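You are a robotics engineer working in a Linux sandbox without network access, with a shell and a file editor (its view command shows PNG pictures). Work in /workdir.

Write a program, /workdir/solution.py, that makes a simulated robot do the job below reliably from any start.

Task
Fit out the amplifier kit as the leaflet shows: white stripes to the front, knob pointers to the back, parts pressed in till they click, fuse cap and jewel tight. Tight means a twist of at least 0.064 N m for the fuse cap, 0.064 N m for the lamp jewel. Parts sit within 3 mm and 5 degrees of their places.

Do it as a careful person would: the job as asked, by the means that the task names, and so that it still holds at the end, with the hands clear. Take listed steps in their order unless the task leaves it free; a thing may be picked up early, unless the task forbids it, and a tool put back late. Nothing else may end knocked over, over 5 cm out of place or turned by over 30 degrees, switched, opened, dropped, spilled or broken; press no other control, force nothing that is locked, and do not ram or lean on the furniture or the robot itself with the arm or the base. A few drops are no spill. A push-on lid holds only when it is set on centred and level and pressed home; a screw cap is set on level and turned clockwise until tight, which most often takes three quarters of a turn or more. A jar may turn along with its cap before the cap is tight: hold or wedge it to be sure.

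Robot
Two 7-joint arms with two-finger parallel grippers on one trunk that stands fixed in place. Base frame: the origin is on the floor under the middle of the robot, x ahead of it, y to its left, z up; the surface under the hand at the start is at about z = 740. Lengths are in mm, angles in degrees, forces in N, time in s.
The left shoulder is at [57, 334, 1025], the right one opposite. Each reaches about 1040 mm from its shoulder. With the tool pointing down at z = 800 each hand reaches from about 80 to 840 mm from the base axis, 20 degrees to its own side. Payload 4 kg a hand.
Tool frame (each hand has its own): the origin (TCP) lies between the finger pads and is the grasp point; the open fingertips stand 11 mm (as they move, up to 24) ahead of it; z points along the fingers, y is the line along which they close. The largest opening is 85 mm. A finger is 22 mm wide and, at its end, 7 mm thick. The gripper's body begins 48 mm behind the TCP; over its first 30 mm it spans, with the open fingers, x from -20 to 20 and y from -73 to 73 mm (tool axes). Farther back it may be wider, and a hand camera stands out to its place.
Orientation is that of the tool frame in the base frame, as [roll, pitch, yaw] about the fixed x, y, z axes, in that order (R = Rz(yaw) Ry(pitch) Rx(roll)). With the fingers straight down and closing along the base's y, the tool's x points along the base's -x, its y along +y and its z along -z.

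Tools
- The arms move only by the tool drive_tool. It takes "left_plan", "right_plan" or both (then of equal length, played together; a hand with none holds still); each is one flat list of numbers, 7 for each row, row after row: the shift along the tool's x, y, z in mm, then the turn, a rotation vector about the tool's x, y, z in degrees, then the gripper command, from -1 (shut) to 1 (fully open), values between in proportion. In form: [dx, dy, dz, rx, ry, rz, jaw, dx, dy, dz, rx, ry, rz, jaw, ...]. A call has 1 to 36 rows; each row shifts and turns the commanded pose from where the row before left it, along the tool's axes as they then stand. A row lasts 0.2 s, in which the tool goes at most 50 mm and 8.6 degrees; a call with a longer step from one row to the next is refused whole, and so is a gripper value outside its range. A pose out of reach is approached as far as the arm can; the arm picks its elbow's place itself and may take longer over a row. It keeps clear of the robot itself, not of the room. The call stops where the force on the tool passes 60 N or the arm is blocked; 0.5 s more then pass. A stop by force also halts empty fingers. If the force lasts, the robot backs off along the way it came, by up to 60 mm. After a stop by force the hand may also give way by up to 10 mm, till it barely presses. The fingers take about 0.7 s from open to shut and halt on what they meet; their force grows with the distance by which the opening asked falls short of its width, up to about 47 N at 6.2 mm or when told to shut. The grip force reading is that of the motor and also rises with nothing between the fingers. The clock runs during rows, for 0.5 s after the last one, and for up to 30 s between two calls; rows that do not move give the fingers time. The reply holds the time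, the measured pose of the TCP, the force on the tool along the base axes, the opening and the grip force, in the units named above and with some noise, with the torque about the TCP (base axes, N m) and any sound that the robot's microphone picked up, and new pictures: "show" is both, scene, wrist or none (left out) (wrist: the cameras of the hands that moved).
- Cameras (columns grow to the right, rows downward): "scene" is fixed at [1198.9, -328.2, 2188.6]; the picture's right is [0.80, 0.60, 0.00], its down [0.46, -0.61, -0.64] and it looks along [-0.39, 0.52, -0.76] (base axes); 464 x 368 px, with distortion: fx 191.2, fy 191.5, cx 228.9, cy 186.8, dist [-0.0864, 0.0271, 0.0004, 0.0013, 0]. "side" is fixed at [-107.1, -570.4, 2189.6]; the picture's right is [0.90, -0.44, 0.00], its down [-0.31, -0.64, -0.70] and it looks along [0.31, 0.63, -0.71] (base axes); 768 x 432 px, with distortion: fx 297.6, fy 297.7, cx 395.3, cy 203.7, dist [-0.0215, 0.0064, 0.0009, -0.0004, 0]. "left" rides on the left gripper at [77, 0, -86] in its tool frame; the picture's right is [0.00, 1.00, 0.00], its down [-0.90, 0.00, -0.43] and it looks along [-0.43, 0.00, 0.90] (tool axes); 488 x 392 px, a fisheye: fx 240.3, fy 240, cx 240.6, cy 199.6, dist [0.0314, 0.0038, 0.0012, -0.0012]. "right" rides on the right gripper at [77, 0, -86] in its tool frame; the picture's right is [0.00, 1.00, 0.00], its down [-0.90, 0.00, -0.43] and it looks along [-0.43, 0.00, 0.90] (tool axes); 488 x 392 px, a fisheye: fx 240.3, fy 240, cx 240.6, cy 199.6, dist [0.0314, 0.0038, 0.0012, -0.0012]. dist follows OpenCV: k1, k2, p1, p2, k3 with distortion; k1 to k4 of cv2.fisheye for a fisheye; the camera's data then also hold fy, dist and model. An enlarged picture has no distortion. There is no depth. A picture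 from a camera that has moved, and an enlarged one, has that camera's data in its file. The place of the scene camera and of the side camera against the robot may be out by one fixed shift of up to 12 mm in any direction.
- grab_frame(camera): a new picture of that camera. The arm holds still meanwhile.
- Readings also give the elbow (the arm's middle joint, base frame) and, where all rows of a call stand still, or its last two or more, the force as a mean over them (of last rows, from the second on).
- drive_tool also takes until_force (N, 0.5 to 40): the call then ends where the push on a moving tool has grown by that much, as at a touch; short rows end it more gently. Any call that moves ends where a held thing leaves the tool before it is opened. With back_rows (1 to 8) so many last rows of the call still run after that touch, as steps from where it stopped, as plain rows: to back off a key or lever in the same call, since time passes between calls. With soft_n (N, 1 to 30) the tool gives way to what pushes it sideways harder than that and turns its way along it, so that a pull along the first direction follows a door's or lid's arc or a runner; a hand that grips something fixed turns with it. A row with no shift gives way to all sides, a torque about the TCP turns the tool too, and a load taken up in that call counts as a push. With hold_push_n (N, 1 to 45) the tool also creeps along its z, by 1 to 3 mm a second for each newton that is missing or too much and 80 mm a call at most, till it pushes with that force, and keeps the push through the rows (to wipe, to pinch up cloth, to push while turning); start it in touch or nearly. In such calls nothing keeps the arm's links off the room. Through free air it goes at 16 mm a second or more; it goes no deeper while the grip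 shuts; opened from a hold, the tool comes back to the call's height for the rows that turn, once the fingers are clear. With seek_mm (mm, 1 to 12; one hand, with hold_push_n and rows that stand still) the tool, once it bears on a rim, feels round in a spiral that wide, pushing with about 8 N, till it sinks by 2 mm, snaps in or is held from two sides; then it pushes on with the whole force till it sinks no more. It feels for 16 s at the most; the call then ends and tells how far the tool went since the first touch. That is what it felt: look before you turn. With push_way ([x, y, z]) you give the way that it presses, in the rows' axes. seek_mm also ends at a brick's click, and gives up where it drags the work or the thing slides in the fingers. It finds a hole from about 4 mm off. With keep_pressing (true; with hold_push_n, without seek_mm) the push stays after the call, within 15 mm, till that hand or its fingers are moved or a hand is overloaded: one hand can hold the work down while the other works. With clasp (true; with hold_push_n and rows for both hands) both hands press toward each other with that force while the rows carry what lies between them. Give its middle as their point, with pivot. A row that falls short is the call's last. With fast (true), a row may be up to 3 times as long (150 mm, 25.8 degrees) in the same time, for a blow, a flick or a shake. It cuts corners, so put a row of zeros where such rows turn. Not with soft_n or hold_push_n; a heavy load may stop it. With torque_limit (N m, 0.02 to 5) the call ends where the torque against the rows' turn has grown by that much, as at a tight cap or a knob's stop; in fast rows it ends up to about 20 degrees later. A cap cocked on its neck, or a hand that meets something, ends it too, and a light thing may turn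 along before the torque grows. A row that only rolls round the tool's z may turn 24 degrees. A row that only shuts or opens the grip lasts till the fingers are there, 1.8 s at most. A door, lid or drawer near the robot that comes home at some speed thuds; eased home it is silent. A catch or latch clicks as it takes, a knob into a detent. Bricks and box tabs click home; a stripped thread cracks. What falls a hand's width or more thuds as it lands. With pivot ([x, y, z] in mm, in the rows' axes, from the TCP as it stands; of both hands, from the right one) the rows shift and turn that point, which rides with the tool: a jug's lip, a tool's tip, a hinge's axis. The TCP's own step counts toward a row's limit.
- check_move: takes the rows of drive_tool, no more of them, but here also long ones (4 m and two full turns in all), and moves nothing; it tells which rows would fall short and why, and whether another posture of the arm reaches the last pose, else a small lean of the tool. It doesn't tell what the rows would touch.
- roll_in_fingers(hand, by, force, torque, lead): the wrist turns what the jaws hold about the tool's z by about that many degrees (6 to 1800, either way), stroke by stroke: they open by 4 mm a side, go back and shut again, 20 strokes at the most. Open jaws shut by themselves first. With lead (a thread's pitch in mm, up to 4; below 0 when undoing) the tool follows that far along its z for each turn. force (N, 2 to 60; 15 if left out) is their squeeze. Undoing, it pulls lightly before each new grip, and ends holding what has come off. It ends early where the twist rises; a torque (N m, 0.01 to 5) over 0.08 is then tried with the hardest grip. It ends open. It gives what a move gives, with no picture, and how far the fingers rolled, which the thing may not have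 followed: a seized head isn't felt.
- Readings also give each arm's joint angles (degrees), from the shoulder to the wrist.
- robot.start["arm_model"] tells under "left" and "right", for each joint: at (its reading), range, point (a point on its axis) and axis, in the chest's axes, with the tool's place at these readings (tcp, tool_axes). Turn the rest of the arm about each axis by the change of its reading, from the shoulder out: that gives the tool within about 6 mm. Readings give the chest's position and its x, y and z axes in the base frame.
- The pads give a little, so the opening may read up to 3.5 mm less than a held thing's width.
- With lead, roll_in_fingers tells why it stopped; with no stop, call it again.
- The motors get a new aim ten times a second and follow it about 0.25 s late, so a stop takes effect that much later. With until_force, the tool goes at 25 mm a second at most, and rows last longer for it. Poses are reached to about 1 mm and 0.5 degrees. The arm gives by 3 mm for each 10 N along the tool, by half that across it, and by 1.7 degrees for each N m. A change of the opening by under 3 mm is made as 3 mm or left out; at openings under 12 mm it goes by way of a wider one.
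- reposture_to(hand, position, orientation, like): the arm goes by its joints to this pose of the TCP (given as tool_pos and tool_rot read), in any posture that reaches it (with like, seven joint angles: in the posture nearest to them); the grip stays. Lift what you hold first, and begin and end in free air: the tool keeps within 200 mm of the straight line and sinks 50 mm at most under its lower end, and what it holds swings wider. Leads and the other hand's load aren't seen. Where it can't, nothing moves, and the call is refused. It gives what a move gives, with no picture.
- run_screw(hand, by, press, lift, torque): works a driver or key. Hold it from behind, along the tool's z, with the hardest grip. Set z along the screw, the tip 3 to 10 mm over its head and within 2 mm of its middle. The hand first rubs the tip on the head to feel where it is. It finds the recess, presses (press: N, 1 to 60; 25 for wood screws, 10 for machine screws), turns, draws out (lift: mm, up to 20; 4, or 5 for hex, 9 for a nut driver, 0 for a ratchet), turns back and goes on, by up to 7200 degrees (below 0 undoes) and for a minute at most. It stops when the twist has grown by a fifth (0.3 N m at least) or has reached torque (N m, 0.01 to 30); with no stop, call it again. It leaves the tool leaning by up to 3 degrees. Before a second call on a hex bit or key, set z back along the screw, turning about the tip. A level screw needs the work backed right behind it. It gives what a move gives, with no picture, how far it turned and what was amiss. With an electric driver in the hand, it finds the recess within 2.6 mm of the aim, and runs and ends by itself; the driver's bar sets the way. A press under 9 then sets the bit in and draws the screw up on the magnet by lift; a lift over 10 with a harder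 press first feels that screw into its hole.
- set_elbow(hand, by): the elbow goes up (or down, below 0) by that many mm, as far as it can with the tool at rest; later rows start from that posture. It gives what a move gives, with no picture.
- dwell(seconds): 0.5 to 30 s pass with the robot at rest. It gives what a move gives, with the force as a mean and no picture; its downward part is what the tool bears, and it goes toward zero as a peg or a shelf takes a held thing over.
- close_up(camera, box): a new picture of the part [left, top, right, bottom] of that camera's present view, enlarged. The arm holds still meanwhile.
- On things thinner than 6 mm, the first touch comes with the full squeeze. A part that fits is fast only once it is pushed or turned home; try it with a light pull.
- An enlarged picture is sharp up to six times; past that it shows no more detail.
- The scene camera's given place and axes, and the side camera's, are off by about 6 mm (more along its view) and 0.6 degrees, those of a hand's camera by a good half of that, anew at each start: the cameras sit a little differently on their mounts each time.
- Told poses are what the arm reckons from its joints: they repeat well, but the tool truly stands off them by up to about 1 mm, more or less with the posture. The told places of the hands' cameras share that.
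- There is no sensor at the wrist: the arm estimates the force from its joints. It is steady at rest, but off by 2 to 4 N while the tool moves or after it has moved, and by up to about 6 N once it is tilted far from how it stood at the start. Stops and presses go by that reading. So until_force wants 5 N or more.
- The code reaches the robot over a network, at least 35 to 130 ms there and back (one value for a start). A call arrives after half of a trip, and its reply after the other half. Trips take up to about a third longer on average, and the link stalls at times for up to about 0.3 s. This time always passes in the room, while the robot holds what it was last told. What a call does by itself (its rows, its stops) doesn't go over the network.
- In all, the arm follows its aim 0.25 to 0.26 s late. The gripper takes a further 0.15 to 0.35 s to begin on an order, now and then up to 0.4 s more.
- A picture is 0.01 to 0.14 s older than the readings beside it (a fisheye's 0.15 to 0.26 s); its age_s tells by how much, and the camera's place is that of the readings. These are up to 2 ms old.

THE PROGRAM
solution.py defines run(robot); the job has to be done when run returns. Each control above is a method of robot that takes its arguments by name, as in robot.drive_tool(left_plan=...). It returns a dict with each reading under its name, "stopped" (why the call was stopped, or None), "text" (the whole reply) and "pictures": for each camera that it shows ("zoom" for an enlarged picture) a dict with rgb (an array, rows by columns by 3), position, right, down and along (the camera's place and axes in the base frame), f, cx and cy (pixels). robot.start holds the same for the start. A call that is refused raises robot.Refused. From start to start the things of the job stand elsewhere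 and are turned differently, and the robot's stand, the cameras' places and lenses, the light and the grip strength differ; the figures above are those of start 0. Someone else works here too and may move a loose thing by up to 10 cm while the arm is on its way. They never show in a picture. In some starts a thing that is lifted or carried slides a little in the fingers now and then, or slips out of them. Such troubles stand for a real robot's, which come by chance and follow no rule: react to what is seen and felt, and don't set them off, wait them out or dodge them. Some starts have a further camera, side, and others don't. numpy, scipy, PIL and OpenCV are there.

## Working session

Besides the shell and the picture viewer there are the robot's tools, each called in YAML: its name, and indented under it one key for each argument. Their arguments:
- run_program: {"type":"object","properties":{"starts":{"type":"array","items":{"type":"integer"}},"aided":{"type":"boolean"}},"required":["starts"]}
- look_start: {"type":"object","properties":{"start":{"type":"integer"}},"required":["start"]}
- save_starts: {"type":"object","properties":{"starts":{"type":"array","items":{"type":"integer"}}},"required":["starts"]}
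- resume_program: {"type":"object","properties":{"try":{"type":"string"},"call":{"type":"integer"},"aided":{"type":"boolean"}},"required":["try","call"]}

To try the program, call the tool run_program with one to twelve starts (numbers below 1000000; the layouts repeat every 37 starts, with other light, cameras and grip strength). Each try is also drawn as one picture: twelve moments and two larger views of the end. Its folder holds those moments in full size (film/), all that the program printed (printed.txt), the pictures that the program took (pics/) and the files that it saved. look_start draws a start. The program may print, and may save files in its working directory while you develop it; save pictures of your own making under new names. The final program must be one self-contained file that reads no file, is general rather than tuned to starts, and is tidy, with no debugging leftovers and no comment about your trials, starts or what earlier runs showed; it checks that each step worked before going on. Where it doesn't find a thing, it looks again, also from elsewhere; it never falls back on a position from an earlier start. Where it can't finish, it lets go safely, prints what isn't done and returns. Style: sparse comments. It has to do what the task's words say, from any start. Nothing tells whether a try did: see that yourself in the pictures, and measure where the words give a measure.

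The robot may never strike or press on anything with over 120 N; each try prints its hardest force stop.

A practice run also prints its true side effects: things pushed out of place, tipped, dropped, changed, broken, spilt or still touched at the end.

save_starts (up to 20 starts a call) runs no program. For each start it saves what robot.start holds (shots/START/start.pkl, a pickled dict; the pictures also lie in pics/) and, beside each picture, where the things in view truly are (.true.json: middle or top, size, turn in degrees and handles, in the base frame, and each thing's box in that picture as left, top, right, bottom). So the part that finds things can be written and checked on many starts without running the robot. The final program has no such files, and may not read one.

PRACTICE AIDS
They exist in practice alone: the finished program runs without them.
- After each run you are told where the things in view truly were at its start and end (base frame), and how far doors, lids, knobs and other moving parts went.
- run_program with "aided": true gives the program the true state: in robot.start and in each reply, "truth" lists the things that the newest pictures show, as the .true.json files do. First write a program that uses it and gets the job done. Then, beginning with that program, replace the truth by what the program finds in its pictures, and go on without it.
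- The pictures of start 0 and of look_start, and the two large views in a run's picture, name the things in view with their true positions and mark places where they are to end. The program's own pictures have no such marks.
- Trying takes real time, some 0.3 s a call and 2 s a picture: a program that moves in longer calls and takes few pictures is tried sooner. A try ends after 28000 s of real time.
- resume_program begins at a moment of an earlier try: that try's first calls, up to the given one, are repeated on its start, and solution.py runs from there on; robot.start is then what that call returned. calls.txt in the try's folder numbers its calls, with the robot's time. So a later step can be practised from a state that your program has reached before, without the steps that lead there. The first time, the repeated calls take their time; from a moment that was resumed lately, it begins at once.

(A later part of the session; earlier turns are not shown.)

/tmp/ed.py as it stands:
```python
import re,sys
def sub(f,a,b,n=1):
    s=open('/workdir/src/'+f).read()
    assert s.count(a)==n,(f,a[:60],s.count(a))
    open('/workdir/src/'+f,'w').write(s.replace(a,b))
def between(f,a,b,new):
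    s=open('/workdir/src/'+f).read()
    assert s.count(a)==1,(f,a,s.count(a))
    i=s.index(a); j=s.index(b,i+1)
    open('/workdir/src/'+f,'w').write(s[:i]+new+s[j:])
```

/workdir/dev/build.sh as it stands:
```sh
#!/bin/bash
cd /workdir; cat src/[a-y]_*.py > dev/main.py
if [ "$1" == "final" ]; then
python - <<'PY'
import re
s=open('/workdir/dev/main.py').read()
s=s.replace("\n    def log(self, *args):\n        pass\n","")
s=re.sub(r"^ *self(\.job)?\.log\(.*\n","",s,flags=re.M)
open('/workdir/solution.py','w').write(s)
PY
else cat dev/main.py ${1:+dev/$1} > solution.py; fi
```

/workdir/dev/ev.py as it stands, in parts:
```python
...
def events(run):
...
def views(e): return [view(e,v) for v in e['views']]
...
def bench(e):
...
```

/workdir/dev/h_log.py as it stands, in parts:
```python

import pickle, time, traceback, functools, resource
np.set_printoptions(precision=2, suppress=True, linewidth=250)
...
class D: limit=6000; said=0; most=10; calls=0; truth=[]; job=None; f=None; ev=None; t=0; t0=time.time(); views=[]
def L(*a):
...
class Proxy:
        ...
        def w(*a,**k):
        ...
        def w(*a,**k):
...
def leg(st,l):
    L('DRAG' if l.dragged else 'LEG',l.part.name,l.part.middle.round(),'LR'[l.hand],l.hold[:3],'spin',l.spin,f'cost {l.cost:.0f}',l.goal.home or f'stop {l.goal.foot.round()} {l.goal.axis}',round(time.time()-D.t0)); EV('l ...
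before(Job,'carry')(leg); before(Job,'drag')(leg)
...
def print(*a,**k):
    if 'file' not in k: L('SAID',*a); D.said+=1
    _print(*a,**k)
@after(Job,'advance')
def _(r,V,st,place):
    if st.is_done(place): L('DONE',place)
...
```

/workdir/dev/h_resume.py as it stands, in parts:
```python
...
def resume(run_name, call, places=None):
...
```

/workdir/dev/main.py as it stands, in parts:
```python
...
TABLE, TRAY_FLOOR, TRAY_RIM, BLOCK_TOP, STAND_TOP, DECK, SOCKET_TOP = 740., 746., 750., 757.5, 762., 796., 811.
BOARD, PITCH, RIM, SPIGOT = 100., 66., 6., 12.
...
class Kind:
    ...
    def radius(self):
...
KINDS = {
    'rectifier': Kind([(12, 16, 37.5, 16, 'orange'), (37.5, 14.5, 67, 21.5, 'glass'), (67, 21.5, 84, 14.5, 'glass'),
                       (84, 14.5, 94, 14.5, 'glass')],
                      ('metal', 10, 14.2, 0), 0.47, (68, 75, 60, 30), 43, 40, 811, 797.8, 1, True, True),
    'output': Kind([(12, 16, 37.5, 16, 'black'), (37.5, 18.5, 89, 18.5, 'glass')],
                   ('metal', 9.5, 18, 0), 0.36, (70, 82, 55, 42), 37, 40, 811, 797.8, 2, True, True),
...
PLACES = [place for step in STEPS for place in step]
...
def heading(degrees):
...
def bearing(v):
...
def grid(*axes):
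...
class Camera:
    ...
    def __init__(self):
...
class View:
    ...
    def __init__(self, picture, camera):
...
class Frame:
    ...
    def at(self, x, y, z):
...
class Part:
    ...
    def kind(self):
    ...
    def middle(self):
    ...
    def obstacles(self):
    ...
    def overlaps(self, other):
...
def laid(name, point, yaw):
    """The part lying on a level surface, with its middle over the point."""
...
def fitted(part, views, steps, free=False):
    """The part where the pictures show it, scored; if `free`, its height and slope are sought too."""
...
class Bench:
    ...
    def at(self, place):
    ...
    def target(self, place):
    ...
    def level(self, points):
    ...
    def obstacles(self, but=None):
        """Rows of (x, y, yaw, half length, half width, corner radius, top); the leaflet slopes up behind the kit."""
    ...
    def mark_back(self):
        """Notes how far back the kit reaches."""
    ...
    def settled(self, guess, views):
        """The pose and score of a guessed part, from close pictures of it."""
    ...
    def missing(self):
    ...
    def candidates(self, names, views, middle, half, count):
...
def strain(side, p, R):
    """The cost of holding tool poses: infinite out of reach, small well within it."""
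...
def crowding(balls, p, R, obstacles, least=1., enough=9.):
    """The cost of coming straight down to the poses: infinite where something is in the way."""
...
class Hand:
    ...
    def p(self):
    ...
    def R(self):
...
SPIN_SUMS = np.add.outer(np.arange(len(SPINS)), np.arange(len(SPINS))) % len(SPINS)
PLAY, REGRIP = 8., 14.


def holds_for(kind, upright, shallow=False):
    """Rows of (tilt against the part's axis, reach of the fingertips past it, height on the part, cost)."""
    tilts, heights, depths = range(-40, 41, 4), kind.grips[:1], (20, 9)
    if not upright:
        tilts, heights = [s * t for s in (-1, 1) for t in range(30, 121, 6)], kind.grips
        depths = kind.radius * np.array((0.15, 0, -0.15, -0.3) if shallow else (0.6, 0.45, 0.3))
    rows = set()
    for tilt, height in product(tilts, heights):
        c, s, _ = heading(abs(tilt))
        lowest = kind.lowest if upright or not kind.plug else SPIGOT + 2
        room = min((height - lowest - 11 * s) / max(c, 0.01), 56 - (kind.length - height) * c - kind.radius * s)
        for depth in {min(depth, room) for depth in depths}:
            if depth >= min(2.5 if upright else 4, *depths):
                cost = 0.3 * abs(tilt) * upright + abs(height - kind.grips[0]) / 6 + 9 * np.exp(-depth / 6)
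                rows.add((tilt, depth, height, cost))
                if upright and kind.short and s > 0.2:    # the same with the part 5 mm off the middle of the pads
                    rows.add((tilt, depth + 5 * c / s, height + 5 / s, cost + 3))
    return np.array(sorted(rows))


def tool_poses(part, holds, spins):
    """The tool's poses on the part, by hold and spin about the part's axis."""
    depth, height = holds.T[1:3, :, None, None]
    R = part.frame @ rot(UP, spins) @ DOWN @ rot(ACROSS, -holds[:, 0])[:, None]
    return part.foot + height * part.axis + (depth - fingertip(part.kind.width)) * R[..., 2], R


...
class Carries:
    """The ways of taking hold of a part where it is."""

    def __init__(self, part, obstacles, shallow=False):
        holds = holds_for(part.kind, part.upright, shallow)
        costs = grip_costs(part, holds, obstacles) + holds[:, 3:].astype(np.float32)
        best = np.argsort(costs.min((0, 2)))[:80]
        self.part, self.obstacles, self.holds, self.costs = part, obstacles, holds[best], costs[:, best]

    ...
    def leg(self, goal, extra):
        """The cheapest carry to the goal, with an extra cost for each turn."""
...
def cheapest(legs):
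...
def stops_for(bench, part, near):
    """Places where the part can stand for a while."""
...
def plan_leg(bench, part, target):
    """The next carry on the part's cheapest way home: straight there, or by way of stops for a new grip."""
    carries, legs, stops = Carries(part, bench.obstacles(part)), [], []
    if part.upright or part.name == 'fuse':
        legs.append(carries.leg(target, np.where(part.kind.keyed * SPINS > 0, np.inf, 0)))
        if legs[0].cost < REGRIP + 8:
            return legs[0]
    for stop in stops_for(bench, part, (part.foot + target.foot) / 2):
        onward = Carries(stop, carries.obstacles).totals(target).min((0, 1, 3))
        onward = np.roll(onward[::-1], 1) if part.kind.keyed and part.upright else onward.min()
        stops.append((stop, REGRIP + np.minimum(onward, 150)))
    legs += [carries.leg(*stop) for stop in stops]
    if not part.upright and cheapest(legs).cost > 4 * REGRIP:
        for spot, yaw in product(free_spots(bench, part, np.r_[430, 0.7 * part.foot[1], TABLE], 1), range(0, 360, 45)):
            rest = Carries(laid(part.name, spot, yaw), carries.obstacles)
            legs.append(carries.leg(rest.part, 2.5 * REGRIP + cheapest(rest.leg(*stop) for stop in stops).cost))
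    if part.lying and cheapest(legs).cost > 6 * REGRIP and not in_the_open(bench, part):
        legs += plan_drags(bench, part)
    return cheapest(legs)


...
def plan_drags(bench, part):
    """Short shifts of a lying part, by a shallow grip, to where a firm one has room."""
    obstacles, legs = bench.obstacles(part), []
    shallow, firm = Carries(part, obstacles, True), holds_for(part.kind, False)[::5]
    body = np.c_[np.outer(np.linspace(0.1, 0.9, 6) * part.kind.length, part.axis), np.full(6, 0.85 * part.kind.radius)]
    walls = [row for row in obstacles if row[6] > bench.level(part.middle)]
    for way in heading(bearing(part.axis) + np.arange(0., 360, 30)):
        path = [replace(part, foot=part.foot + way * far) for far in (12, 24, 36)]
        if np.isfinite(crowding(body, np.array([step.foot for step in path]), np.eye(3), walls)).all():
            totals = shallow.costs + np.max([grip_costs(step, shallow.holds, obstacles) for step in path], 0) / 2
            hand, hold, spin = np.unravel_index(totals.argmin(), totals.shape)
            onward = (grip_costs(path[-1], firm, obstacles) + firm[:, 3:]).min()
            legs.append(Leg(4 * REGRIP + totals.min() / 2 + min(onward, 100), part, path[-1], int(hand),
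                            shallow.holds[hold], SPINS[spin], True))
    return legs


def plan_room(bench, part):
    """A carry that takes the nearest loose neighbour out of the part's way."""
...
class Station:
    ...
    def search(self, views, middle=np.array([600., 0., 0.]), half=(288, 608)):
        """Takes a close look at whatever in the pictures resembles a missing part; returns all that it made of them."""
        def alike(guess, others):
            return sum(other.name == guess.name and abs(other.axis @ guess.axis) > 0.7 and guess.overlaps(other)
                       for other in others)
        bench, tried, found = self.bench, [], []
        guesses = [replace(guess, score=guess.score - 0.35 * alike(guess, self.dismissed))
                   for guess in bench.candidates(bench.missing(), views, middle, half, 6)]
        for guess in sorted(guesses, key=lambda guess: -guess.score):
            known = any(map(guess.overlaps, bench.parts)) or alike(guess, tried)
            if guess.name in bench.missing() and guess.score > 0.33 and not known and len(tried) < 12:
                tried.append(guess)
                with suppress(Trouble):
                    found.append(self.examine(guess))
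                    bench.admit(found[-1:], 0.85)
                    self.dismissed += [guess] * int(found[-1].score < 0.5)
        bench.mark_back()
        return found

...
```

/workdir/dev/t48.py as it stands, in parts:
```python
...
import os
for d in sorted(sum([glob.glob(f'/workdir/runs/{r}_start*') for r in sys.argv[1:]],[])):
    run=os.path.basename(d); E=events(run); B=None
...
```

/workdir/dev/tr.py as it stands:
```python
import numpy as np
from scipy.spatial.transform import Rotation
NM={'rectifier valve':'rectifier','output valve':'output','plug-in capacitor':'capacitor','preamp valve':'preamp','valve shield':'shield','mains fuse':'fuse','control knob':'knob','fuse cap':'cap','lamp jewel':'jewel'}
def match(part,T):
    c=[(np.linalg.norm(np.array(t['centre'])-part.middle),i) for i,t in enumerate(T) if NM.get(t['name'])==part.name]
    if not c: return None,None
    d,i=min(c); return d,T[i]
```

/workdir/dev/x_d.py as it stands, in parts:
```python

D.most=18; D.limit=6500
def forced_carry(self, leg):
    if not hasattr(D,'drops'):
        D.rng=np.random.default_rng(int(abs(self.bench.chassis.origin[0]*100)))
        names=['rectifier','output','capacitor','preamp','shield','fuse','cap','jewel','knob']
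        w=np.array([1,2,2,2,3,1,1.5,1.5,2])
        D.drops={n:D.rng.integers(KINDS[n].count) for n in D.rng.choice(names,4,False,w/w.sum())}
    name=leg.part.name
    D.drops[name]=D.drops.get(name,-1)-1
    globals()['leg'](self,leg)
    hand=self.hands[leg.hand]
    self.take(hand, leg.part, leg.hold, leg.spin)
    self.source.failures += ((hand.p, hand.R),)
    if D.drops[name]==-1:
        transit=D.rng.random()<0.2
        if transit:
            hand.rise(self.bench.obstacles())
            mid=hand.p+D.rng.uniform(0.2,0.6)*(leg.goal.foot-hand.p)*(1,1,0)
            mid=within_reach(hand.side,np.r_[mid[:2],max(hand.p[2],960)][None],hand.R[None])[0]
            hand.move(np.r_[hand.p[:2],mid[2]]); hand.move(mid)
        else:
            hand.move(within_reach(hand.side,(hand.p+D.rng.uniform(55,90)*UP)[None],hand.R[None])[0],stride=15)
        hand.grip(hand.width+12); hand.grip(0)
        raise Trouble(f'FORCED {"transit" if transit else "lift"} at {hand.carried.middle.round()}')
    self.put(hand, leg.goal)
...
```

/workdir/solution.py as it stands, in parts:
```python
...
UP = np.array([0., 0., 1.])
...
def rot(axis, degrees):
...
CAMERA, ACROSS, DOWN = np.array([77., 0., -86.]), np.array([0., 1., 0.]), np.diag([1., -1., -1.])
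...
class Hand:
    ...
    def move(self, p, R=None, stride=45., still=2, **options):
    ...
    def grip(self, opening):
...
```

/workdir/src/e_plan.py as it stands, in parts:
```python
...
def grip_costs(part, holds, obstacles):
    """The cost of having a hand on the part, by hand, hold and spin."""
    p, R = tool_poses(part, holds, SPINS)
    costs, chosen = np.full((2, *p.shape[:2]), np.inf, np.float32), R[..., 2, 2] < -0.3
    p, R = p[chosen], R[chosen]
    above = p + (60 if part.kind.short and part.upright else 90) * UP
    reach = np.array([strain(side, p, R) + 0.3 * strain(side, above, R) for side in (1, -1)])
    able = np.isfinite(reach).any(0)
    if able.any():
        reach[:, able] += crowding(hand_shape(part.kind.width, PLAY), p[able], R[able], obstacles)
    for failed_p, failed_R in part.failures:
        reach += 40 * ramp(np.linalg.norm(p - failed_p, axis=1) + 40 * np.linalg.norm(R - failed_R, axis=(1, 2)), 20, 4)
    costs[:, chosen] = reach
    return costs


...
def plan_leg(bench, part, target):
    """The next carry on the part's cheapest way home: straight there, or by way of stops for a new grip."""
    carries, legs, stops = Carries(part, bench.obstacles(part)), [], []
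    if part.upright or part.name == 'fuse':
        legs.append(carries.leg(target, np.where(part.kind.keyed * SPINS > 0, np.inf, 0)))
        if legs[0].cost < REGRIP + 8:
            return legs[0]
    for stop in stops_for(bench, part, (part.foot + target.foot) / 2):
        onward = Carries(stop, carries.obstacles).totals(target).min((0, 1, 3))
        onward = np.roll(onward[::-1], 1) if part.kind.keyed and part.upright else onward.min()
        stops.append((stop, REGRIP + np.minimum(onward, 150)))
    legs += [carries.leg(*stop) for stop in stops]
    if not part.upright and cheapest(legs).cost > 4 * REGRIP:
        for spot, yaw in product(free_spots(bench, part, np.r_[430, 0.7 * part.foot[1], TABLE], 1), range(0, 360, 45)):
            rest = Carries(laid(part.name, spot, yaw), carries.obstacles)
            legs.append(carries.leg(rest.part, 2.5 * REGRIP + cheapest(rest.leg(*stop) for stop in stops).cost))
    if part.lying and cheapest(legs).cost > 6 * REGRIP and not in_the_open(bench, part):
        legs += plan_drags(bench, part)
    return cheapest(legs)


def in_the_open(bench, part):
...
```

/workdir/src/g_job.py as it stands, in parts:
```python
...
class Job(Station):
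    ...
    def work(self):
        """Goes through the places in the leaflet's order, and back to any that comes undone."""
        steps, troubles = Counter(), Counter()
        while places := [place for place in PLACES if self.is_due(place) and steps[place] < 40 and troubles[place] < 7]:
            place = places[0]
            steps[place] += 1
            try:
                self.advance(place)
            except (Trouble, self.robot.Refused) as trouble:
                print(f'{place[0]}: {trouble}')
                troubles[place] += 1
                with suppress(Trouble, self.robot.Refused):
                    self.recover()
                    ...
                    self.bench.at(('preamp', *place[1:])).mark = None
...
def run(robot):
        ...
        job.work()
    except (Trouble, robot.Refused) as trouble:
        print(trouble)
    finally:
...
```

View /workdir/dev/a.png

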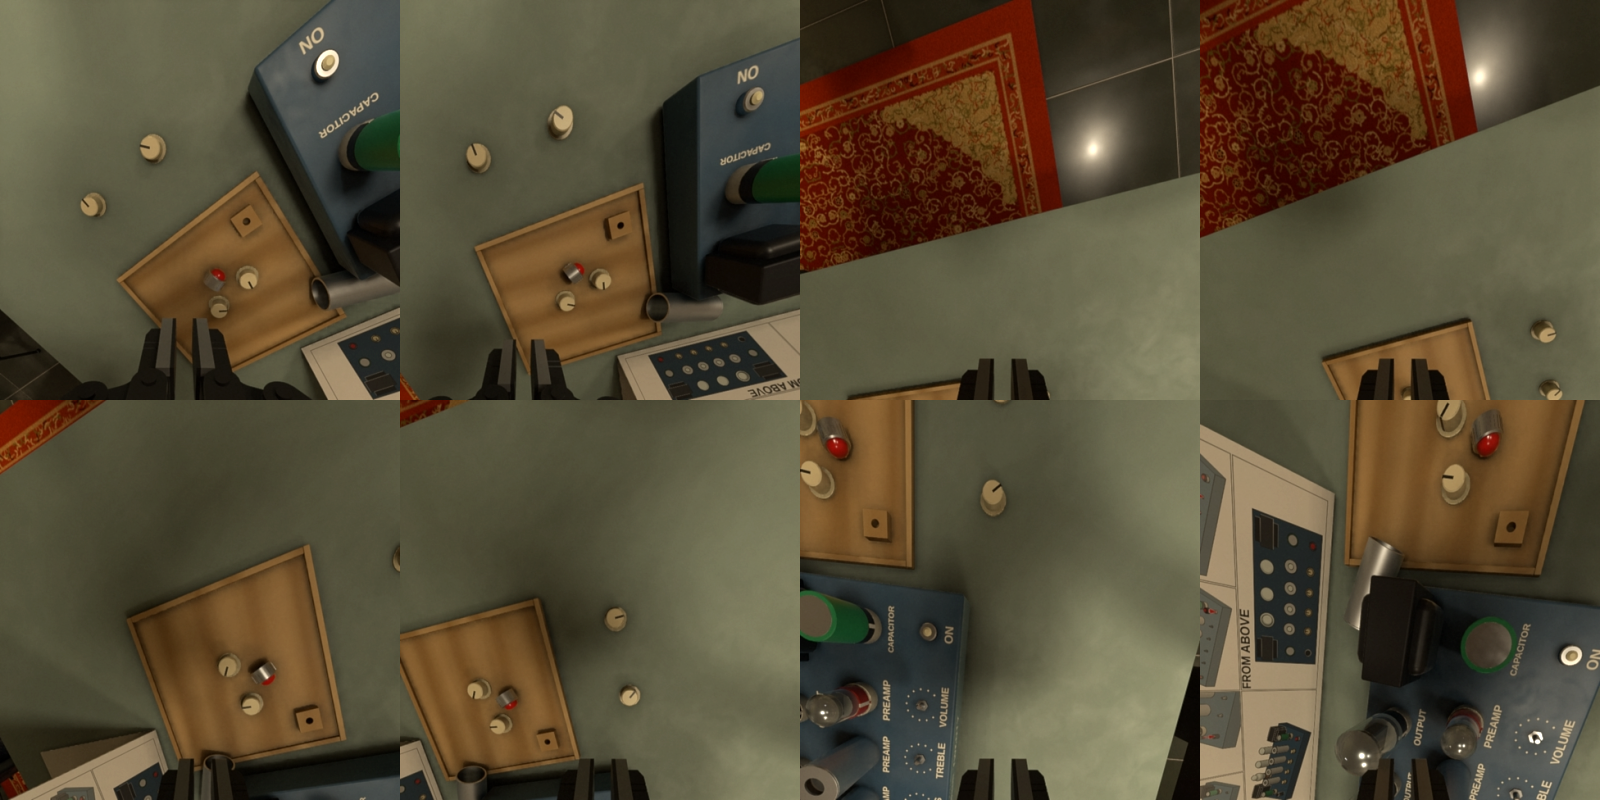

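```bash
cd /workdir && python - <<'E'
import sys; sys.path.insert(0,'dev')
from ev import *
E=events('044_start112')
e=[e for e in E if e['kind']=='search' and e['call']==902][0]; b=bench(e); V=views(e)
print([(p.name,p.middle.round()) for p in b.parts if not p.home], [(t['name'],t['centre']) for t in e['truth'] if 'knob' in t['name']])
for g in b.candidates(['jewel'],V,*e['args'],6)[:5]: print(g.score,g.middle,g.axis,[p.name for p in b.parts if g.overlaps(p)])
g=b.candidates(['jewel'],V,*e['args'],6)[0]
s=b.settled(g,V); print(s.score,s.middle,s.axis,[p.name for p in b.parts if s.overlaps(p)])
b.parts.append(s); t=b.target(('jewel',162,-70)); l=plan_leg(b,s,t); print(l.cost,l.hold,l.goal and l.goal.foot,l.dragged, holds_for(s.kind,False).shape)
E
```

```text
[('knob', array([ 627., -235.,  755.])), ('knob', array([ 661., -270.,  755.])), ('knob', array([ 478., -225.,  749.])), ('knob', array([ 478., -314.,  749.])), ('shield', array([ 716., -132.,  764.]))] [('control knob', [480.0, -225.0, 749.0]), ('control knob', [479.0, -315.0, 749.0])]
0.7954291 [ 626.01 -249.5   758.  ] [-0.35  0.94  0.06] ['knob']
0.3628924 [ 568.11 -190.7   758.  ] [-1.   -0.03 -0.09] []
0.3412378 [ 629.41 -234.1   758.  ] [-0.43 -0.9  -0.09] ['knob']
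0.34018323 [ 662.21 -271.1   756.  ] [0. 0. 1.] ['knob']
0.3274535 [ 647.91 -221.4   756.  ] [0. 0. 1.] []
0.80023503 [ 626.01 -250.1   758.  ] [-0.32  0.95  0.  ] ['knob']Traceback (most recent call last):
  File "<stdin>", line 9, in <module>
  File "/workdir/dev/main.py", line 1258, in plan_leg
    carries, legs, stops = Carries(part, bench.obstacles(part)), [], []
                           ~~~~~~~^^^^^^^^^^^^^^^^^^^^^^^^^^^^^
  File "/workdir/dev/main.py", line 1211, in __init__
    costs = grip_costs(part, holds, obstacles) + holds[:, 3:].astype(np.float32)
            ~~~~~~~~~~^^^^^^^^^^^^^^^^^^^^^^^^
  File "/workdir/dev/main.py", line 1180, in grip_costs
    p, R = tool_poses(part, holds, SPINS)
           ~~~~~~~~~~^^^^^^^^^^^^^^^^^^^^
  File "/workdir/dev/main.py", line 1173, in tool_poses
    depth, height = holds.T[1:3, :, None, None]
                    ~~~~~~~^^^^^^^^^^^^^^^^^^^^
IndexError: too many indices for array: array is 1-dimensional, but 2 were indexed
```

```bash
cd /workdir
cp -r src /tmp/src_044; python - <<'E'
import sys; sys.path.insert(0,'/tmp')
from ed import *
between('e_plan.py','def holds_for(','def tool_poses(','''def holds_for(kind, upright):
    """Rows of (tilt against the part's axis, reach of the fingertips past it, height on the part, cost)."""
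    tilts, heights, depths = range(-40, 41, 4), kind.grips[:1], (20, 9)
    if not upright:
        tilts, depths = [s * t for s in (-1, 1) for t in range(30, 121, 6)], kind.radius * np.array((0.6, 0.45, 0.3))
        heights = kind.grips + (kind.grips[0] + 5,) * kind.short
    rows = set()
    for tilt, height in product(tilts, heights):
        c, s, _ = heading(abs(tilt))
        lowest = kind.lowest if upright or not kind.plug else SPIGOT + 2
        room = min((height - lowest - 11 * s) / max(c, 0.01), PALM - (kind.length - height) * c - kind.radius * s)
        for depth in {min(depth, room) for depth in depths}:
            if depth >= min(2.5 if upright else 4, *depths):
                cost = 0.3 * abs(tilt) * upright + abs(height - kind.grips[0]) / 6 + 9 * np.exp(-depth / 6)
                rows.add((tilt, depth, height, cost))
                if upright and kind.short and s > 0.2:    # the same with the part 5 mm off the middle of the pads
                    rows.add((tilt, depth + 5 * c / s, height + 5 / s, cost + 3))
    return np.array(sorted(rows))


def makeshift_holds(kind, depths):
    """The same anywhere along a lying part, only to get it elsewhere; the depths are shares of its radius."""
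    rows = grid([s * t for s in (-1, 1) for t in range(30, 151, 12)], kind.radius * np.array(depths),
                np.linspace(kind.walls[0][0], kind.walls[-1][2], 7))
    tilt, depth, height = rows.T
    c, s, _ = heading(abs(tilt)).T
    fits = depth + np.maximum((kind.length - height) * c, -height * c) + kind.radius * s <= PALM
    return np.c_[rows, 30 * (height / kind.length - 0.5) ** 2 + 9 * np.exp(-depth / 6)][fits]


''')
sub('e_plan.py',"PLAY, REGRIP = 8., 14.","PLAY, PALM, REGRIP = 8., 56., 14.")
sub('e_plan.py',"""    def __init__(self, part, obstacles, shallow=False):
        holds = holds_for(part.kind, part.upright, shallow)
""","""    def __init__(self, part, obstacles, makeshift=None):
        holds = makeshift_holds(part.kind, makeshift) if makeshift else holds_for(part.kind, part.upright)
""")
sub('e_plan.py',"""    if not part.upright and cheapest(legs).cost > 4 * REGRIP:
""","""    if not part.upright and cheapest(legs).cost > 4 * REGRIP:
        carries = Carries(part, carries.obstacles, (0.6, 0.3)) if part.lying else carries
""")
sub('e_plan.py',"shallow, firm = Carries(part, obstacles, True), holds_for(part.kind, False)[::5]",
"shallow, firm = Carries(part, obstacles, (0.15, -0.1, -0.3)), makeshift_holds(part.kind, [0.45])")
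sub('f_eyes.py',"""            known = any(map(guess.overlaps, bench.parts)) or alike(guess, tried)
            if guess.name in bench.missing() and guess.score > 0.33 and not known and len(tried) < 12:
                tried.append(guess)
""","""            if guess.name not in bench.missing() or guess.score < 0.33 or alike(guess, tried) or len(tried) >= 12:
                continue
            rivals = [part for part in bench.parts if guess.overlaps(part)]
            for part in rivals:    # it may have been knocked aside
                if not part.home and guess.score > max(0.6, fitted(part, views, (1.5, 0.6)).score):
                    part.score = 0
            if not rivals:
                tried.append(guess)
""")
E
dev/build.sh h_log.py
cat > dev/t50.py <<'E'
import sys; sys.path.insert(0,'/workdir/dev')
from ev import *
import main, collections
rng=np.random.default_rng(int(sys.argv[1])); names=sys.argv[2].split(','); T=time.time()
runs=[d.split('/')[-1] for r in ('037','038','040','042') for d in glob.glob(f'/workdir/runs/{r}_start*')]
legs=collections.defaultdict(list)
for r in runs:
    for e in events(r):
        if e['kind']=='leg' and e['goal'][4]: legs[e['part'][0]].append(e)
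def body(p): return np.c_[np.outer(np.linspace(0.15,0.85,6)*p.kind.length,p.axis),np.full(6,0.8*p.kind.radius)]
def solve(b,p,target):
    seq=[]
    for _ in range(7):
        l=plan_leg(b,p,target)
        if l.cost>10*REGRIP: l=cheapest([l,replace(room:=plan_room(b,p),cost=room.cost+8*REGRIP)])
        if not l.part: return False,seq
        seq.append(('D' if l.dragged else 'N' if l.part is not p else 'H' if l.goal.home else 'U' if l.goal.upright else 'L')+f'{l.cost:.0f}')
        if l.goal.home: return True,seq
        g=replace(l.goal,failures=()); b.parts.remove(l.part); b.parts.append(g)
        if l.part is p: p=g
    return False,seq
res=collections.defaultdict(list)
while time.time()-T<float(sys.argv[3]):
    for name in names:
        e=legs[name][rng.integers(len(legs[name]))]; b=bench(e); was=part(e['part']); target=part(e['goal'])
        b.parts=[q for q in b.parts if np.linalg.norm(q.foot-was.foot)>1]
        for _ in range(200):
            pt=was.middle+rng.normal(size=3)*55; pt[2]=b.level(pt)
            p=laid(name,pt,rng.uniform(0,360))
            if pt[2]<790 and pt[0]<b.back-10 and np.isfinite(crowding(body(p),p.foot[None],np.eye(3),[r for r in b.obstacles() if r[6]>pt[2]+5])).all(): break
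        b.parts.append(p); b.mark_back()
        ok,seq=solve(b,p,target); res[name].append(ok)
        if not ok or len(seq)>3: print(name,e['dir'][14:],p.middle.round(),round(bearing(p.axis)),ok,*seq,flush=True)
print({k:f'{sum(v)}/{len(v)}' for k,v in res.items()})
E
nproc; python - <<'E'
import sys; sys.path.insert(0,'/workdir/dev')
from main import *
print({n:(len(holds_for(k,True)),len(holds_for(k,False)),len(makeshift_holds(k,(0.6,0.3)))) for n,k in KINDS.items()})
E
timeout 570 python dev/t50.py 0 shield,jewel,cap,knob,fuse,output,preamp,shield,capacitor,rectifier 420
```

```text
2
{'rectifier': (42, 338, 192), 'output': (42, 360, 212), 'capacitor': (42, 384, 264), 'preamp': (42, 384, 278), 'shield': (42, 288, 236), 'fuse': (38, 124, 308), 'cap': (74, 192, 308), 'jewel': (33, 96, 308), 'knob': (38, 100, 308)}
knob 037_start11 [ 629. -295.  758.] 71 False D65 D63 D63 D63 D63 D63 D63
fuse 042_start115 [ 505. -319.  749.] 72 False N123 N123 N113
jewel 037_start10 [ 674. -382.  758.] 4 False D63 D63 D63 D63 D63 D63 D63
knob 038_start70 [ 620. -374.  758.] -2 False D65 D63 D63 D63 D63 D63 D63
fuse 040_start74 [ 615. -244.  749.] -50 False N124 D100 D92 D92 D92 D92 D92
{'shield': '4/4', 'jewel': '1/2', 'cap': '2/2', 'knob': '0/2', 'fuse': '0/2', 'output': '2/2', 'preamp': '2/2', 'capacitor': '2/2', 'rectifier': '2/2'}
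```

```bash
cd /workdir && cat > dev/t51.py <<'E'
import sys; sys.path.insert(0,'/workdir/dev')
from ev import *
E=events('042_start141')
for name in sys.argv[1].split(','):
    e=[e for e in E if e['kind']=='leg' and e['part'][0]==name and e['goal'][4]][0]; b=bench(e); was=part(e['part']); target=part(e['goal'])
    b.parts=[q for q in b.parts if np.linalg.norm(q.foot-was.foot)>1]
    for yaw in (0,90,180):
        p=laid(name,np.array([400,-330.,TABLE]),yaw); t=time.time()
        c=Carries(p,b.obstacles(p)); stops=stops_for(b,p,p.foot)
        l=cheapest(c.leg(s,0) for s in stops)
        print(name,yaw,'take',c.costs.min().round(1),'stand',round(l.cost,1),l.hold,'home',c.leg(target,0).cost.round(1),round(time.time()-t,1))
E
python dev/t51.py jewel,knob,fuse,cap
```

```text
jewel 0 take 6.0 stand 16.3 [-66.     3.6   15.     5.77] home 7.9 1.1
jewel 90 take 6.2 stand 18.0 [-66.     3.6   15.     5.77] home 8.7 1.0
jewel 180 take 6.2 stand 16.3 [-66.     3.6   15.     5.77] home 9.6 1.0
knob 0 take 8.3 stand inf None home inf 1.1
knob 90 take 9.8 stand inf None home inf 1.1
knob 180 take 9.7 stand inf None home inf 1.1
fuse 0 take 27.3 stand inf None home inf 0.6
fuse 90 take 31.1 stand inf None home inf 0.6
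fuse 180 take 37.0 stand inf None home inf 0.5
cap 0 take 5.4 stand 7.3 [-72.     3.45  27.     5.06] home 7.4 0.6
cap 90 take 5.8 stand 10.3 [-72.     3.45  27.     5.06] home 8.8 0.6
cap 180 take 5.8 stand 8.0 [-72.     3.45  27.     5.06] home 9.2 0.5
```

```bash
cd /workdir && python - <<'E'
import sys; sys.path.insert(0,'/tmp')
from ed import *
sub('e_plan.py',"""        tilts, depths = [s * t for s in (-1, 1) for t in range(30, 121, 6)], kind.radius * np.array((0.6, 0.45, 0.3))
        heights = kind.grips + (kind.grips[0] + 5,) * kind.short
""","""        tilts = [s * t for s in (-1, 1) for t in range(30, 121, 6)]
        heights = kind.grips + (kind.grips[0] + 5,) * kind.short
        depths = kind.radius * np.array((0.6, 0.45, 0.3) + (0.1,) * kind.short)
""")
sub('e_plan.py',"""                rows.add((tilt, depth, height, cost))
""","""                rows.add((tilt, depth, height, cost + 25 * (depth < 0.2 * kind.radius and not upright)))
""")
sub('e_plan.py',"R[..., 2, 2] < -0.3\n","R[..., 2, 2] < -0.1\n")
sub('e_plan.py',"""    reach = np.array([strain(side, p, R) + 0.3 * strain(side, above, R) for side in (1, -1)])
""","""    reach = np.array([strain(side, p, R) + 0.3 * strain(side, above, R) for side in (1, -1)]) + 60 * (R[:, 2, 2] > -0.3)
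""")
sub('e_plan.py',"    if part.lying and cheapest(legs).cost > 6 * REGRIP and not in_the_open(bench, part):\n",
"    if part.lying and carries.costs.min() > 3 * REGRIP and not in_the_open(bench, part):\n")
E
dev/build.sh h_log.py; python dev/t51.py jewel,knob,fuse,cap; python - <<'E'
import sys; sys.path.insert(0,'/workdir/dev')
from ev import *
for run,call,name in (('044_start112',599,'shield'),('042_start124',861,'preamp'),('044_start135',703,'fuse')):
    e=[e for e in events(run) if e['kind']=='state' and e['call']<=call][-1]; b=bench(e)
    for p in [p for p in b.parts if p.name==name and p.lying]:
        t=time.time(); l=plan_leg(b,p,b.target([q for q in PLACES if q[0]==name and not b.at(q)][0])); print(run,p.middle,l.cost,l.hand,l.hold,l.dragged,l.goal and (l.goal.foot,l.goal.axis),round(time.time()-t))
E
```

```text
jewel 0 take 6.0 stand 16.3 [-66.     3.6   15.     5.77] home 7.9 1.1
jewel 90 take 6.2 stand 18.0 [-66.     3.6   15.     5.77] home 8.7 1.1
jewel 180 take 6.2 stand 16.3 [-66.     3.6   15.     5.77] home 9.6 1.1
knob 0 take 8.3 stand 49.1 [-66.     1.3   18.    33.08] home 44.9 1.3
knob 90 take 9.8 stand inf None home 48.3 1.3
knob 180 take 9.7 stand 49.1 [-66.     1.3   18.    33.08] home 47.3 1.3
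fuse 0 take 27.3 stand inf None home 110.8 0.7
fuse 90 take 31.1 stand inf None home 106.9 0.7
fuse 180 take 37.0 stand inf None home inf 0.7
cap 0 take 5.4 stand 7.3 [-72.     3.45  27.     5.06] home 7.4 1.3
cap 90 take 5.8 stand 10.3 [-72.     3.45  27.     5.06] home 8.8 1.2
cap 180 take 5.8 stand 8.0 [-72.     3.45  27.     5.06] home 9.2 1.1
044_start112 [ 716.15 -131.82  764.2 ] 63.96692 1 [114.     5.55   0.    11.07] False (array([ 428.28, -163.28,  758.5 ]), array([-0.71,  0.71,  0.  ])) 14
042_start124 [487.6  137.6  754.36] 65.08913561199246 1 [-90.    -1.45  37.5   11.47] True (array([470.61, 129.95, 755.5 ]), array([-0.16,  0.99, -0.03])) 19
042_start124 [592.2  379.8  754.36] 20.966324 0 [-72.     4.35  50.     4.36] False (array([543.4, 149.3, 745.5]), array([0., 0., 1.])) 3
044_start135 [ 531.27 -125.13  743.15] inf 0 None False None 14
```

```bash
cd /workdir && cat > dev/x_a.py <<'E'

_plain=run
def run(robot):
    global run
    run=_plain
    t=robot.start['t']
    if abs(t-1082)<15: resume('044_start112',599,lambda place: place[0]=='shield')
    elif abs(t-1663)<15: resume('044_start112',895,lambda place: place[0] in ('jewel','knob'))
    run(robot)
E
dev/build.sh h_log.py; cat dev/h_resume.py dev/x_a.py >> solution.py
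```

```text
(no output)
```

resume_program:
  try: "044_start112"
  call: 599
  aided: true

```text
start 112: the program ran to its end; ended at 1245 s after 76 calls; force stops 0; side effects: none; picture: runs/045_start112/film.png
truly, at the start (base frame, mm): amplifier chassis middle [604.0, 70.0, 799.0], turned -92.0 degrees; output valve middle [726.0, 481.0, 795.0], turned -70.0 degrees; output valve middle [726.0, 349.0, 795.0], turned -125.0 degrees; rectifier valve middle [726.0, 415.0, 797.0], turned -40.0 degrees; plug-in capacitor middle [660.0, 481.0, 782.0], turned -105.0 degrees; plug-in capacitor middle [660.0, 349.0, 782.0], turned -60.0 degrees; preamp valve middle [660.0, 415.0, 781.0], turned -140.0 degrees; preamp valve middle [540.0, 552.0, 754.0], turned -140.0 degrees; preamp valve middle [594.0, 415.0, 781.0], turned -50.0 degrees; preamp valve middle [594.0, 349.0, 781.0], turned -115.0 degrees; valve shield middle [726.0, -189.0, 786.0], turned -90.0 degrees; valve shield middle [726.0, -255.0, 786.0], turned -90.0 degrees; valve shield middle [726.0, -321.0, 786.0], turned -90.0 degrees; valve shield middle [660.0, -321.0, 786.0], turned -90.0 degrees; control knob middle [662.0, -185.0, 755.0], turned -65.0 degrees; control knob middle [672.0, -227.0, 755.0], turned -130.0 degrees
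truly, at the end (base frame, mm): amplifier chassis middle [604.0, 70.0, 799.0], turned -92.0 degrees; output valve middle [668.0, 67.0, 847.0], turned -91.0 degrees; output valve middle [665.0, -5.0, 847.0], turned -95.0 degrees; rectifier valve middle [671.0, 139.0, 850.0], turned -92.0 degrees; plug-in capacitor middle [590.0, -90.0, 835.0], turned -91.0 degrees; plug-in capacitor middle [602.0, 230.0, 835.0], turned -92.0 degrees; preamp valve middle [601.0, 100.0, 834.0], turned -93.0 degrees; preamp valve middle [597.0, -20.0, 834.0], turned -93.0 degrees; preamp valve middle [603.0, 160.0, 834.0], turned -93.0 degrees; preamp valve middle [599.0, 40.0, 834.0], turned -90.0 degrees; valve shield middle [597.0, -20.0, 836.0], turned -155.0 degrees; valve shield middle [603.0, 160.0, 836.0], turned -173.0 degrees; valve shield middle [599.0, 40.0, 836.0], turned 90.0 degrees; valve shield middle [601.0, 100.0, 836.0], turned 143.0 degrees; control knob middle [480.0, -225.0, 749.0], turned 130.0 degrees; control knob middle [479.0, -315.0, 749.0], turned 91.0 degrees
Not done: the fuse at -162, -70 mm on the chassis
Not done: the cap at -162, -70 mm on the chassis
Not done: the jewel at 162, -70 mm on the chassis
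Not done: the knob at -90, -66 mm on the chassis
Not done: the knob at -30, -66 mm on the chassis
Not done: the knob at 30, -66 mm on the chassis
Not done: the knob at 90, -66 mm on the chassis
```

resume_program:
  try: "044_start112"
  call: 895
  aided: true

```text
start 112: the program ran to its end; ended at 2094 s after 255 calls; force stops 0; side effects: none; picture: runs/046_start112/film.png
truly, at the start (base frame, mm): amplifier chassis middle [604.0, 70.0, 799.0], turned -92.0 degrees; output valve middle [726.0, 481.0, 795.0], turned -70.0 degrees; output valve middle [726.0, 349.0, 795.0], turned -125.0 degrees; rectifier valve middle [726.0, 415.0, 797.0], turned -40.0 degrees; plug-in capacitor middle [660.0, 481.0, 782.0], turned -105.0 degrees; plug-in capacitor middle [660.0, 349.0, 782.0], turned -60.0 degrees; preamp valve middle [660.0, 415.0, 781.0], turned -140.0 degrees; preamp valve middle [540.0, 552.0, 754.0], turned -140.0 degrees; preamp valve middle [594.0, 415.0, 781.0], turned -50.0 degrees; preamp valve middle [594.0, 349.0, 781.0], turned -115.0 degrees; valve shield middle [726.0, -189.0, 786.0], turned -90.0 degrees; valve shield middle [726.0, -255.0, 786.0], turned -90.0 degrees; valve shield middle [726.0, -321.0, 786.0], turned -90.0 degrees; valve shield middle [660.0, -321.0, 786.0], turned -90.0 degrees; control knob middle [662.0, -185.0, 755.0], turned -65.0 degrees; control knob middle [672.0, -227.0, 755.0], turned -130.0 degrees
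truly, at the end (base frame, mm): amplifier chassis middle [604.0, 70.0, 799.0], turned -92.0 degrees; output valve middle [668.0, 67.0, 847.0], turned -91.0 degrees; output valve middle [665.0, -5.0, 847.0], turned -95.0 degrees; rectifier valve middle [671.0, 139.0, 850.0], turned -92.0 degrees; plug-in capacitor middle [590.0, -90.0, 835.0], turned -91.0 degrees; plug-in capacitor middle [602.0, 230.0, 835.0], turned -92.0 degrees; preamp valve middle [597.0, -20.0, 834.0], turned -93.0 degrees; valve shield middle [718.0, -132.0, 765.0], turned 152.0 degrees; valve shield middle [603.0, 160.0, 836.0], turned -173.0 degrees; valve shield middle [599.0, 40.0, 836.0], turned 90.0 degrees; valve shield middle [601.0, 100.0, 836.0], turned 143.0 degrees; control knob middle [541.0, 162.0, 807.0], turned -92.0 degrees; control knob middle [535.0, -18.0, 807.0], turned -92.0 degrees; control knob middle [537.0, 42.0, 807.0], turned -92.0 degrees; control knob middle [539.0, 102.0, 807.0], turned -92.0 degrees; fuse cap middle [540.0, 234.0, 817.0], turned 118.0 degrees
Not done: the shield at 90, -4 mm on the chassis
```

```bash
cd /workdir; for r in 045 046; do grep -v "   drive\|  aim\|stroke\|  hold\|took" runs/${r}_start112/log.txt | cut -c1-170 | head -50; echo; done
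```

```text
 602    0.0 LEG shield [ 716. -132.  764.] R [114.     5.55   0.  ] spin 0.0 cost 64 stop [ 428. -163.  758.] [-0.71  0.71  0.  ] 983
 605 1100.7   reach shield 1.55 moved [ 1.  -0.2  0. ] err [-0.8 -0.1 -0.8] tilt 100/101
 614 1120.3   set_in True off [ 0.8 -0.1  0.1]
 632 1157.9  examine shield 0.00->1.48 [ 407.2 -125.   758.5] [-0.71  0.71 -0.  ] err [-1.8  0.  -0.5] tilt 90/90
 632 1157.9 LEG shield [ 407. -125.  758.] L [-72.     8.33  64.  ] spin 180.0 cost 18 stop [400. -90. 740.] [0. 0. 1.] 1046
 636 1165.1   reach shield 1.18 moved [0.8 0.2 0. ] err [-1.1  0.2 -0.5] tilt 90/90
 645 1182.5   set_in True off [-0.3 -0.1  0.5]
 653 1192.8  examine shield 0.00->1.53 [399.1 -90.3 780. ] [0. 0. 1.] err [-0.9  0.7  0. ] tilt 0/0
 653 1192.8 LEG shield [399. -90. 780.] L [ 0. 20. 64.] spin 40.0 cost 2 ('shield', 90, -4) 1078
 656 1200.5   reach shield 1.41 moved [0.2 0.2 0. ] err [-0.6  1.   0. ] tilt 0/0
 666 1224.2   set_in True off [ 0.4 -0.2  1.4]
 672 1235.8 DONE ('shield', 90, -4)
 675 1244.5 SAID Not done: the fuse at -162, -70 mm on the chassis
 675 1244.5 SAID Not done: the cap at -162, -70 mm on the chassis
 675 1244.5 SAID Not done: the jewel at 162, -70 mm on the chassis
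 675 1244.5 SAID Not done: the knob at -90, -66 mm on the chassis
 675 1244.5 SAID Not done: the knob at -30, -66 mm on the chassis
 675 1244.5 SAID Not done: the knob at 30, -66 mm on the chassis
 675 1244.5 SAID Not done: the knob at 90, -66 mm on the chassis
 675 1244.5 end 1142 cpu 20 MB 301

 908 1698.0  search ['jewel'] 2
 916 1718.7  examine jewel 1.06->1.10 [ 596.7 -323.7  756. ] [0. 0. 1.] no truth
 916 1718.7 LEG jewel [ 597. -324.  756.] R [24.   15.64 22.29] spin 300.0 cost 21 ('jewel', 162, -70) 655
 919 1724.2   reach jewel 1.21 moved [ 1.8 -0.8  0. ] no truth
 929 1745.1   set_in True off [ 1.  -0.6  0.3]
 931 1748.0 SCREW ('jewel', 162, -70)
 937 1762.9   reach jewel 0.86 moved [0.5 0.5 0. ] no truth
1040 1882.4 DONE ('jewel', 162, -70)
1040 1882.4 LEG knob [ 478. -225.  749.] L [ 0.  9. 13.] spin 0.0 cost 7 ('knob', -90, -66) 965
1044 1888.1   reach knob 1.16 moved [0.5 1.  0. ] err [-1.3  1.3  0. ] tilt 0/0 dyaw -0
1055 1909.2   set_in True off [0.1 0.1 1.9]
1065 1923.4  mark knob (-90, -66) 1 err [-0.7  0.1  0. ] tilt 0/0 dyaw -0 wanted -0.1
1065 1923.4 DONE ('knob', -90, -66)
1065 1923.4 LEG knob [ 627. -235.  755.] R [ 0.  9. 13.] spin 0.0 cost 7 ('knob', -30, -66) 1026
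1072 1944.7   reach knob 1.27 moved [-0.5  0.5  0. ] err [-1.6  0.6  0. ] tilt 0/0 dyaw 0
1085 1971.2   set_in True off [ 0.2 -0.3  1.4]
1095 1985.1  mark knob (-30, -66) 1 err [-1.   0.1  0. ] tilt 0/0 dyaw 0 wanted -0.2
1095 1985.1 DONE ('knob', -30, -66)
1095 1985.1 LEG knob [ 661. -270.  755.] R [ 0.  9. 13.] spin 0.0 cost 7 ('knob', 30, -66) 1123
1099 1997.1   reach knob 0.87 moved [ 0.8 -1.   0. ] err [-0.6 -0.5  0. ] tilt 0/0 dyaw -1
1111 2021.4   set_in True off [0.4 0.2 0.5]
1119 2031.4  mark knob (30, -66) 1 err [-1.2  0.2  0. ] tilt 0/0 dyaw 0 wanted -0.6
1119 2031.4 DONE ('knob', 30, -66)
1119 2031.4 LEG knob [ 478. -314.  749.] R [ 0.  9. 13.] spin 0.0 cost 7 ('knob', 90, -66) 1177
1122 2038.2   reach knob 0.95 moved [ 1.  -0.5  0. ] err [-0.1  0.1  0. ] tilt 0/0 dyaw 0
1135 2067.3   set_in True off [ 3.  -0.4  0.5]
1146 2082.9  mark knob (90, -66) 1 err [-1.5  0.2  0. ] tilt 0/0 dyaw 0 wanted -0.5
1146 2082.9 DONE ('knob', 90, -66)
1150 2093.6 SAID Not done: the shield at 90, -4 mm on the chassis
1150 2093.6 end 1267 cpu 8 MB 326
```

```bash
cd /workdir
python - <<'E'
s=open('dev/x_d.py').read()
s=s.replace("D.drops={n:D.rng.integers(KINDS[n].count) for n in D.rng.choice(names,4,False,w/w.sum())}","D.drops={n:D.rng.integers(KINDS[n].count) for n in ('shield','fuse','cap','jewel','knob')}")
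s=s.replace("        hand.grip(hand.width+12)","""        if name in ('jewel','knob'):
            hand.move(hand.p+25*UP); hand.move(hand.p,rot(ACROSS,-D.rng.uniform(10,35))@hand.R)
        hand.grip(hand.width+12)""")
s=s.replace("D.most=18; D.limit=6500","D.most=26; D.limit=5500")
s+="""_due=Job.is_due
Job.is_due=lambda job,place: place[0] not in ('rectifier','output') and _due(job,place)
"""
open('dev/x_e.py','w').write(s)
E
python - <<'E'
import sys; sys.path.insert(0,'/tmp')
from ed import *
sub('g_job.py',"            except (Trouble, self.robot.Refused) as trouble:\n","            except Exception as trouble:\n")
sub('g_job.py',"    except (Trouble, robot.Refused) as trouble:\n","    except Exception as trouble:\n")
s=open('/workdir/dev/h_log.py').read()
s=s.replace("    if 'file' not in k: L('SAID',*a); D.said+=1\n","    if 'file' not in k:\n        L('SAID',*a); D.said+=1\n        if sys.exc_info()[0] not in (None,Trouble): L('EXC',traceback.format_exc())\n").replace("import pickle,","import sys, pickle,")
open('/workdir/dev/h_log.py','w').write(s)
E
dev/build.sh h_log.py; cat dev/x_e.py >> solution.py; python -c "import ast;ast.parse(open('solution.py').read())"; tail -32 solution.py
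```

```text
    L('end',round(time.time()-D.t0),'cpu',round(time.process_time()),'MB',resource.getrusage(resource.RUSAGE_SELF).ru_maxrss//1000)

D.most=26; D.limit=5500
def forced_carry(self, leg):
    if not hasattr(D,'drops'):
        D.rng=np.random.default_rng(int(abs(self.bench.chassis.origin[0]*100)))
        names=['rectifier','output','capacitor','preamp','shield','fuse','cap','jewel','knob']
        w=np.array([1,2,2,2,3,1,1.5,1.5,2])
        D.drops={n:D.rng.integers(KINDS[n].count) for n in ('shield','fuse','cap','jewel','knob')}
    name=leg.part.name
    D.drops[name]=D.drops.get(name,-1)-1
    globals()['leg'](self,leg)
    hand=self.hands[leg.hand]
    self.take(hand, leg.part, leg.hold, leg.spin)
    self.source.failures += ((hand.p, hand.R),)
    if D.drops[name]==-1:
        transit=D.rng.random()<0.2
        if transit:
            hand.rise(self.bench.obstacles())
            mid=hand.p+D.rng.uniform(0.2,0.6)*(leg.goal.foot-hand.p)*(1,1,0)
            mid=within_reach(hand.side,np.r_[mid[:2],max(hand.p[2],960)][None],hand.R[None])[0]
            hand.move(np.r_[hand.p[:2],mid[2]]); hand.move(mid)
        else:
            hand.move(within_reach(hand.side,(hand.p+D.rng.uniform(55,90)*UP)[None],hand.R[None])[0],stride=15)
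        if name in ('jewel','knob'):
            hand.move(hand.p+25*UP); hand.move(hand.p,rot(ACROSS,-D.rng.uniform(10,35))@hand.R)
        hand.grip(hand.width+12); hand.grip(0)
        raise Trouble(f'FORCED {"transit" if transit else "lift"} at {hand.carried.middle.round()}')
    self.put(hand, leg.goal)
Job.carry=forced_carry
_due=Job.is_due
Job.is_due=lambda job,place: place[0] not in ('rectifier','output') and _due(job,place)
```

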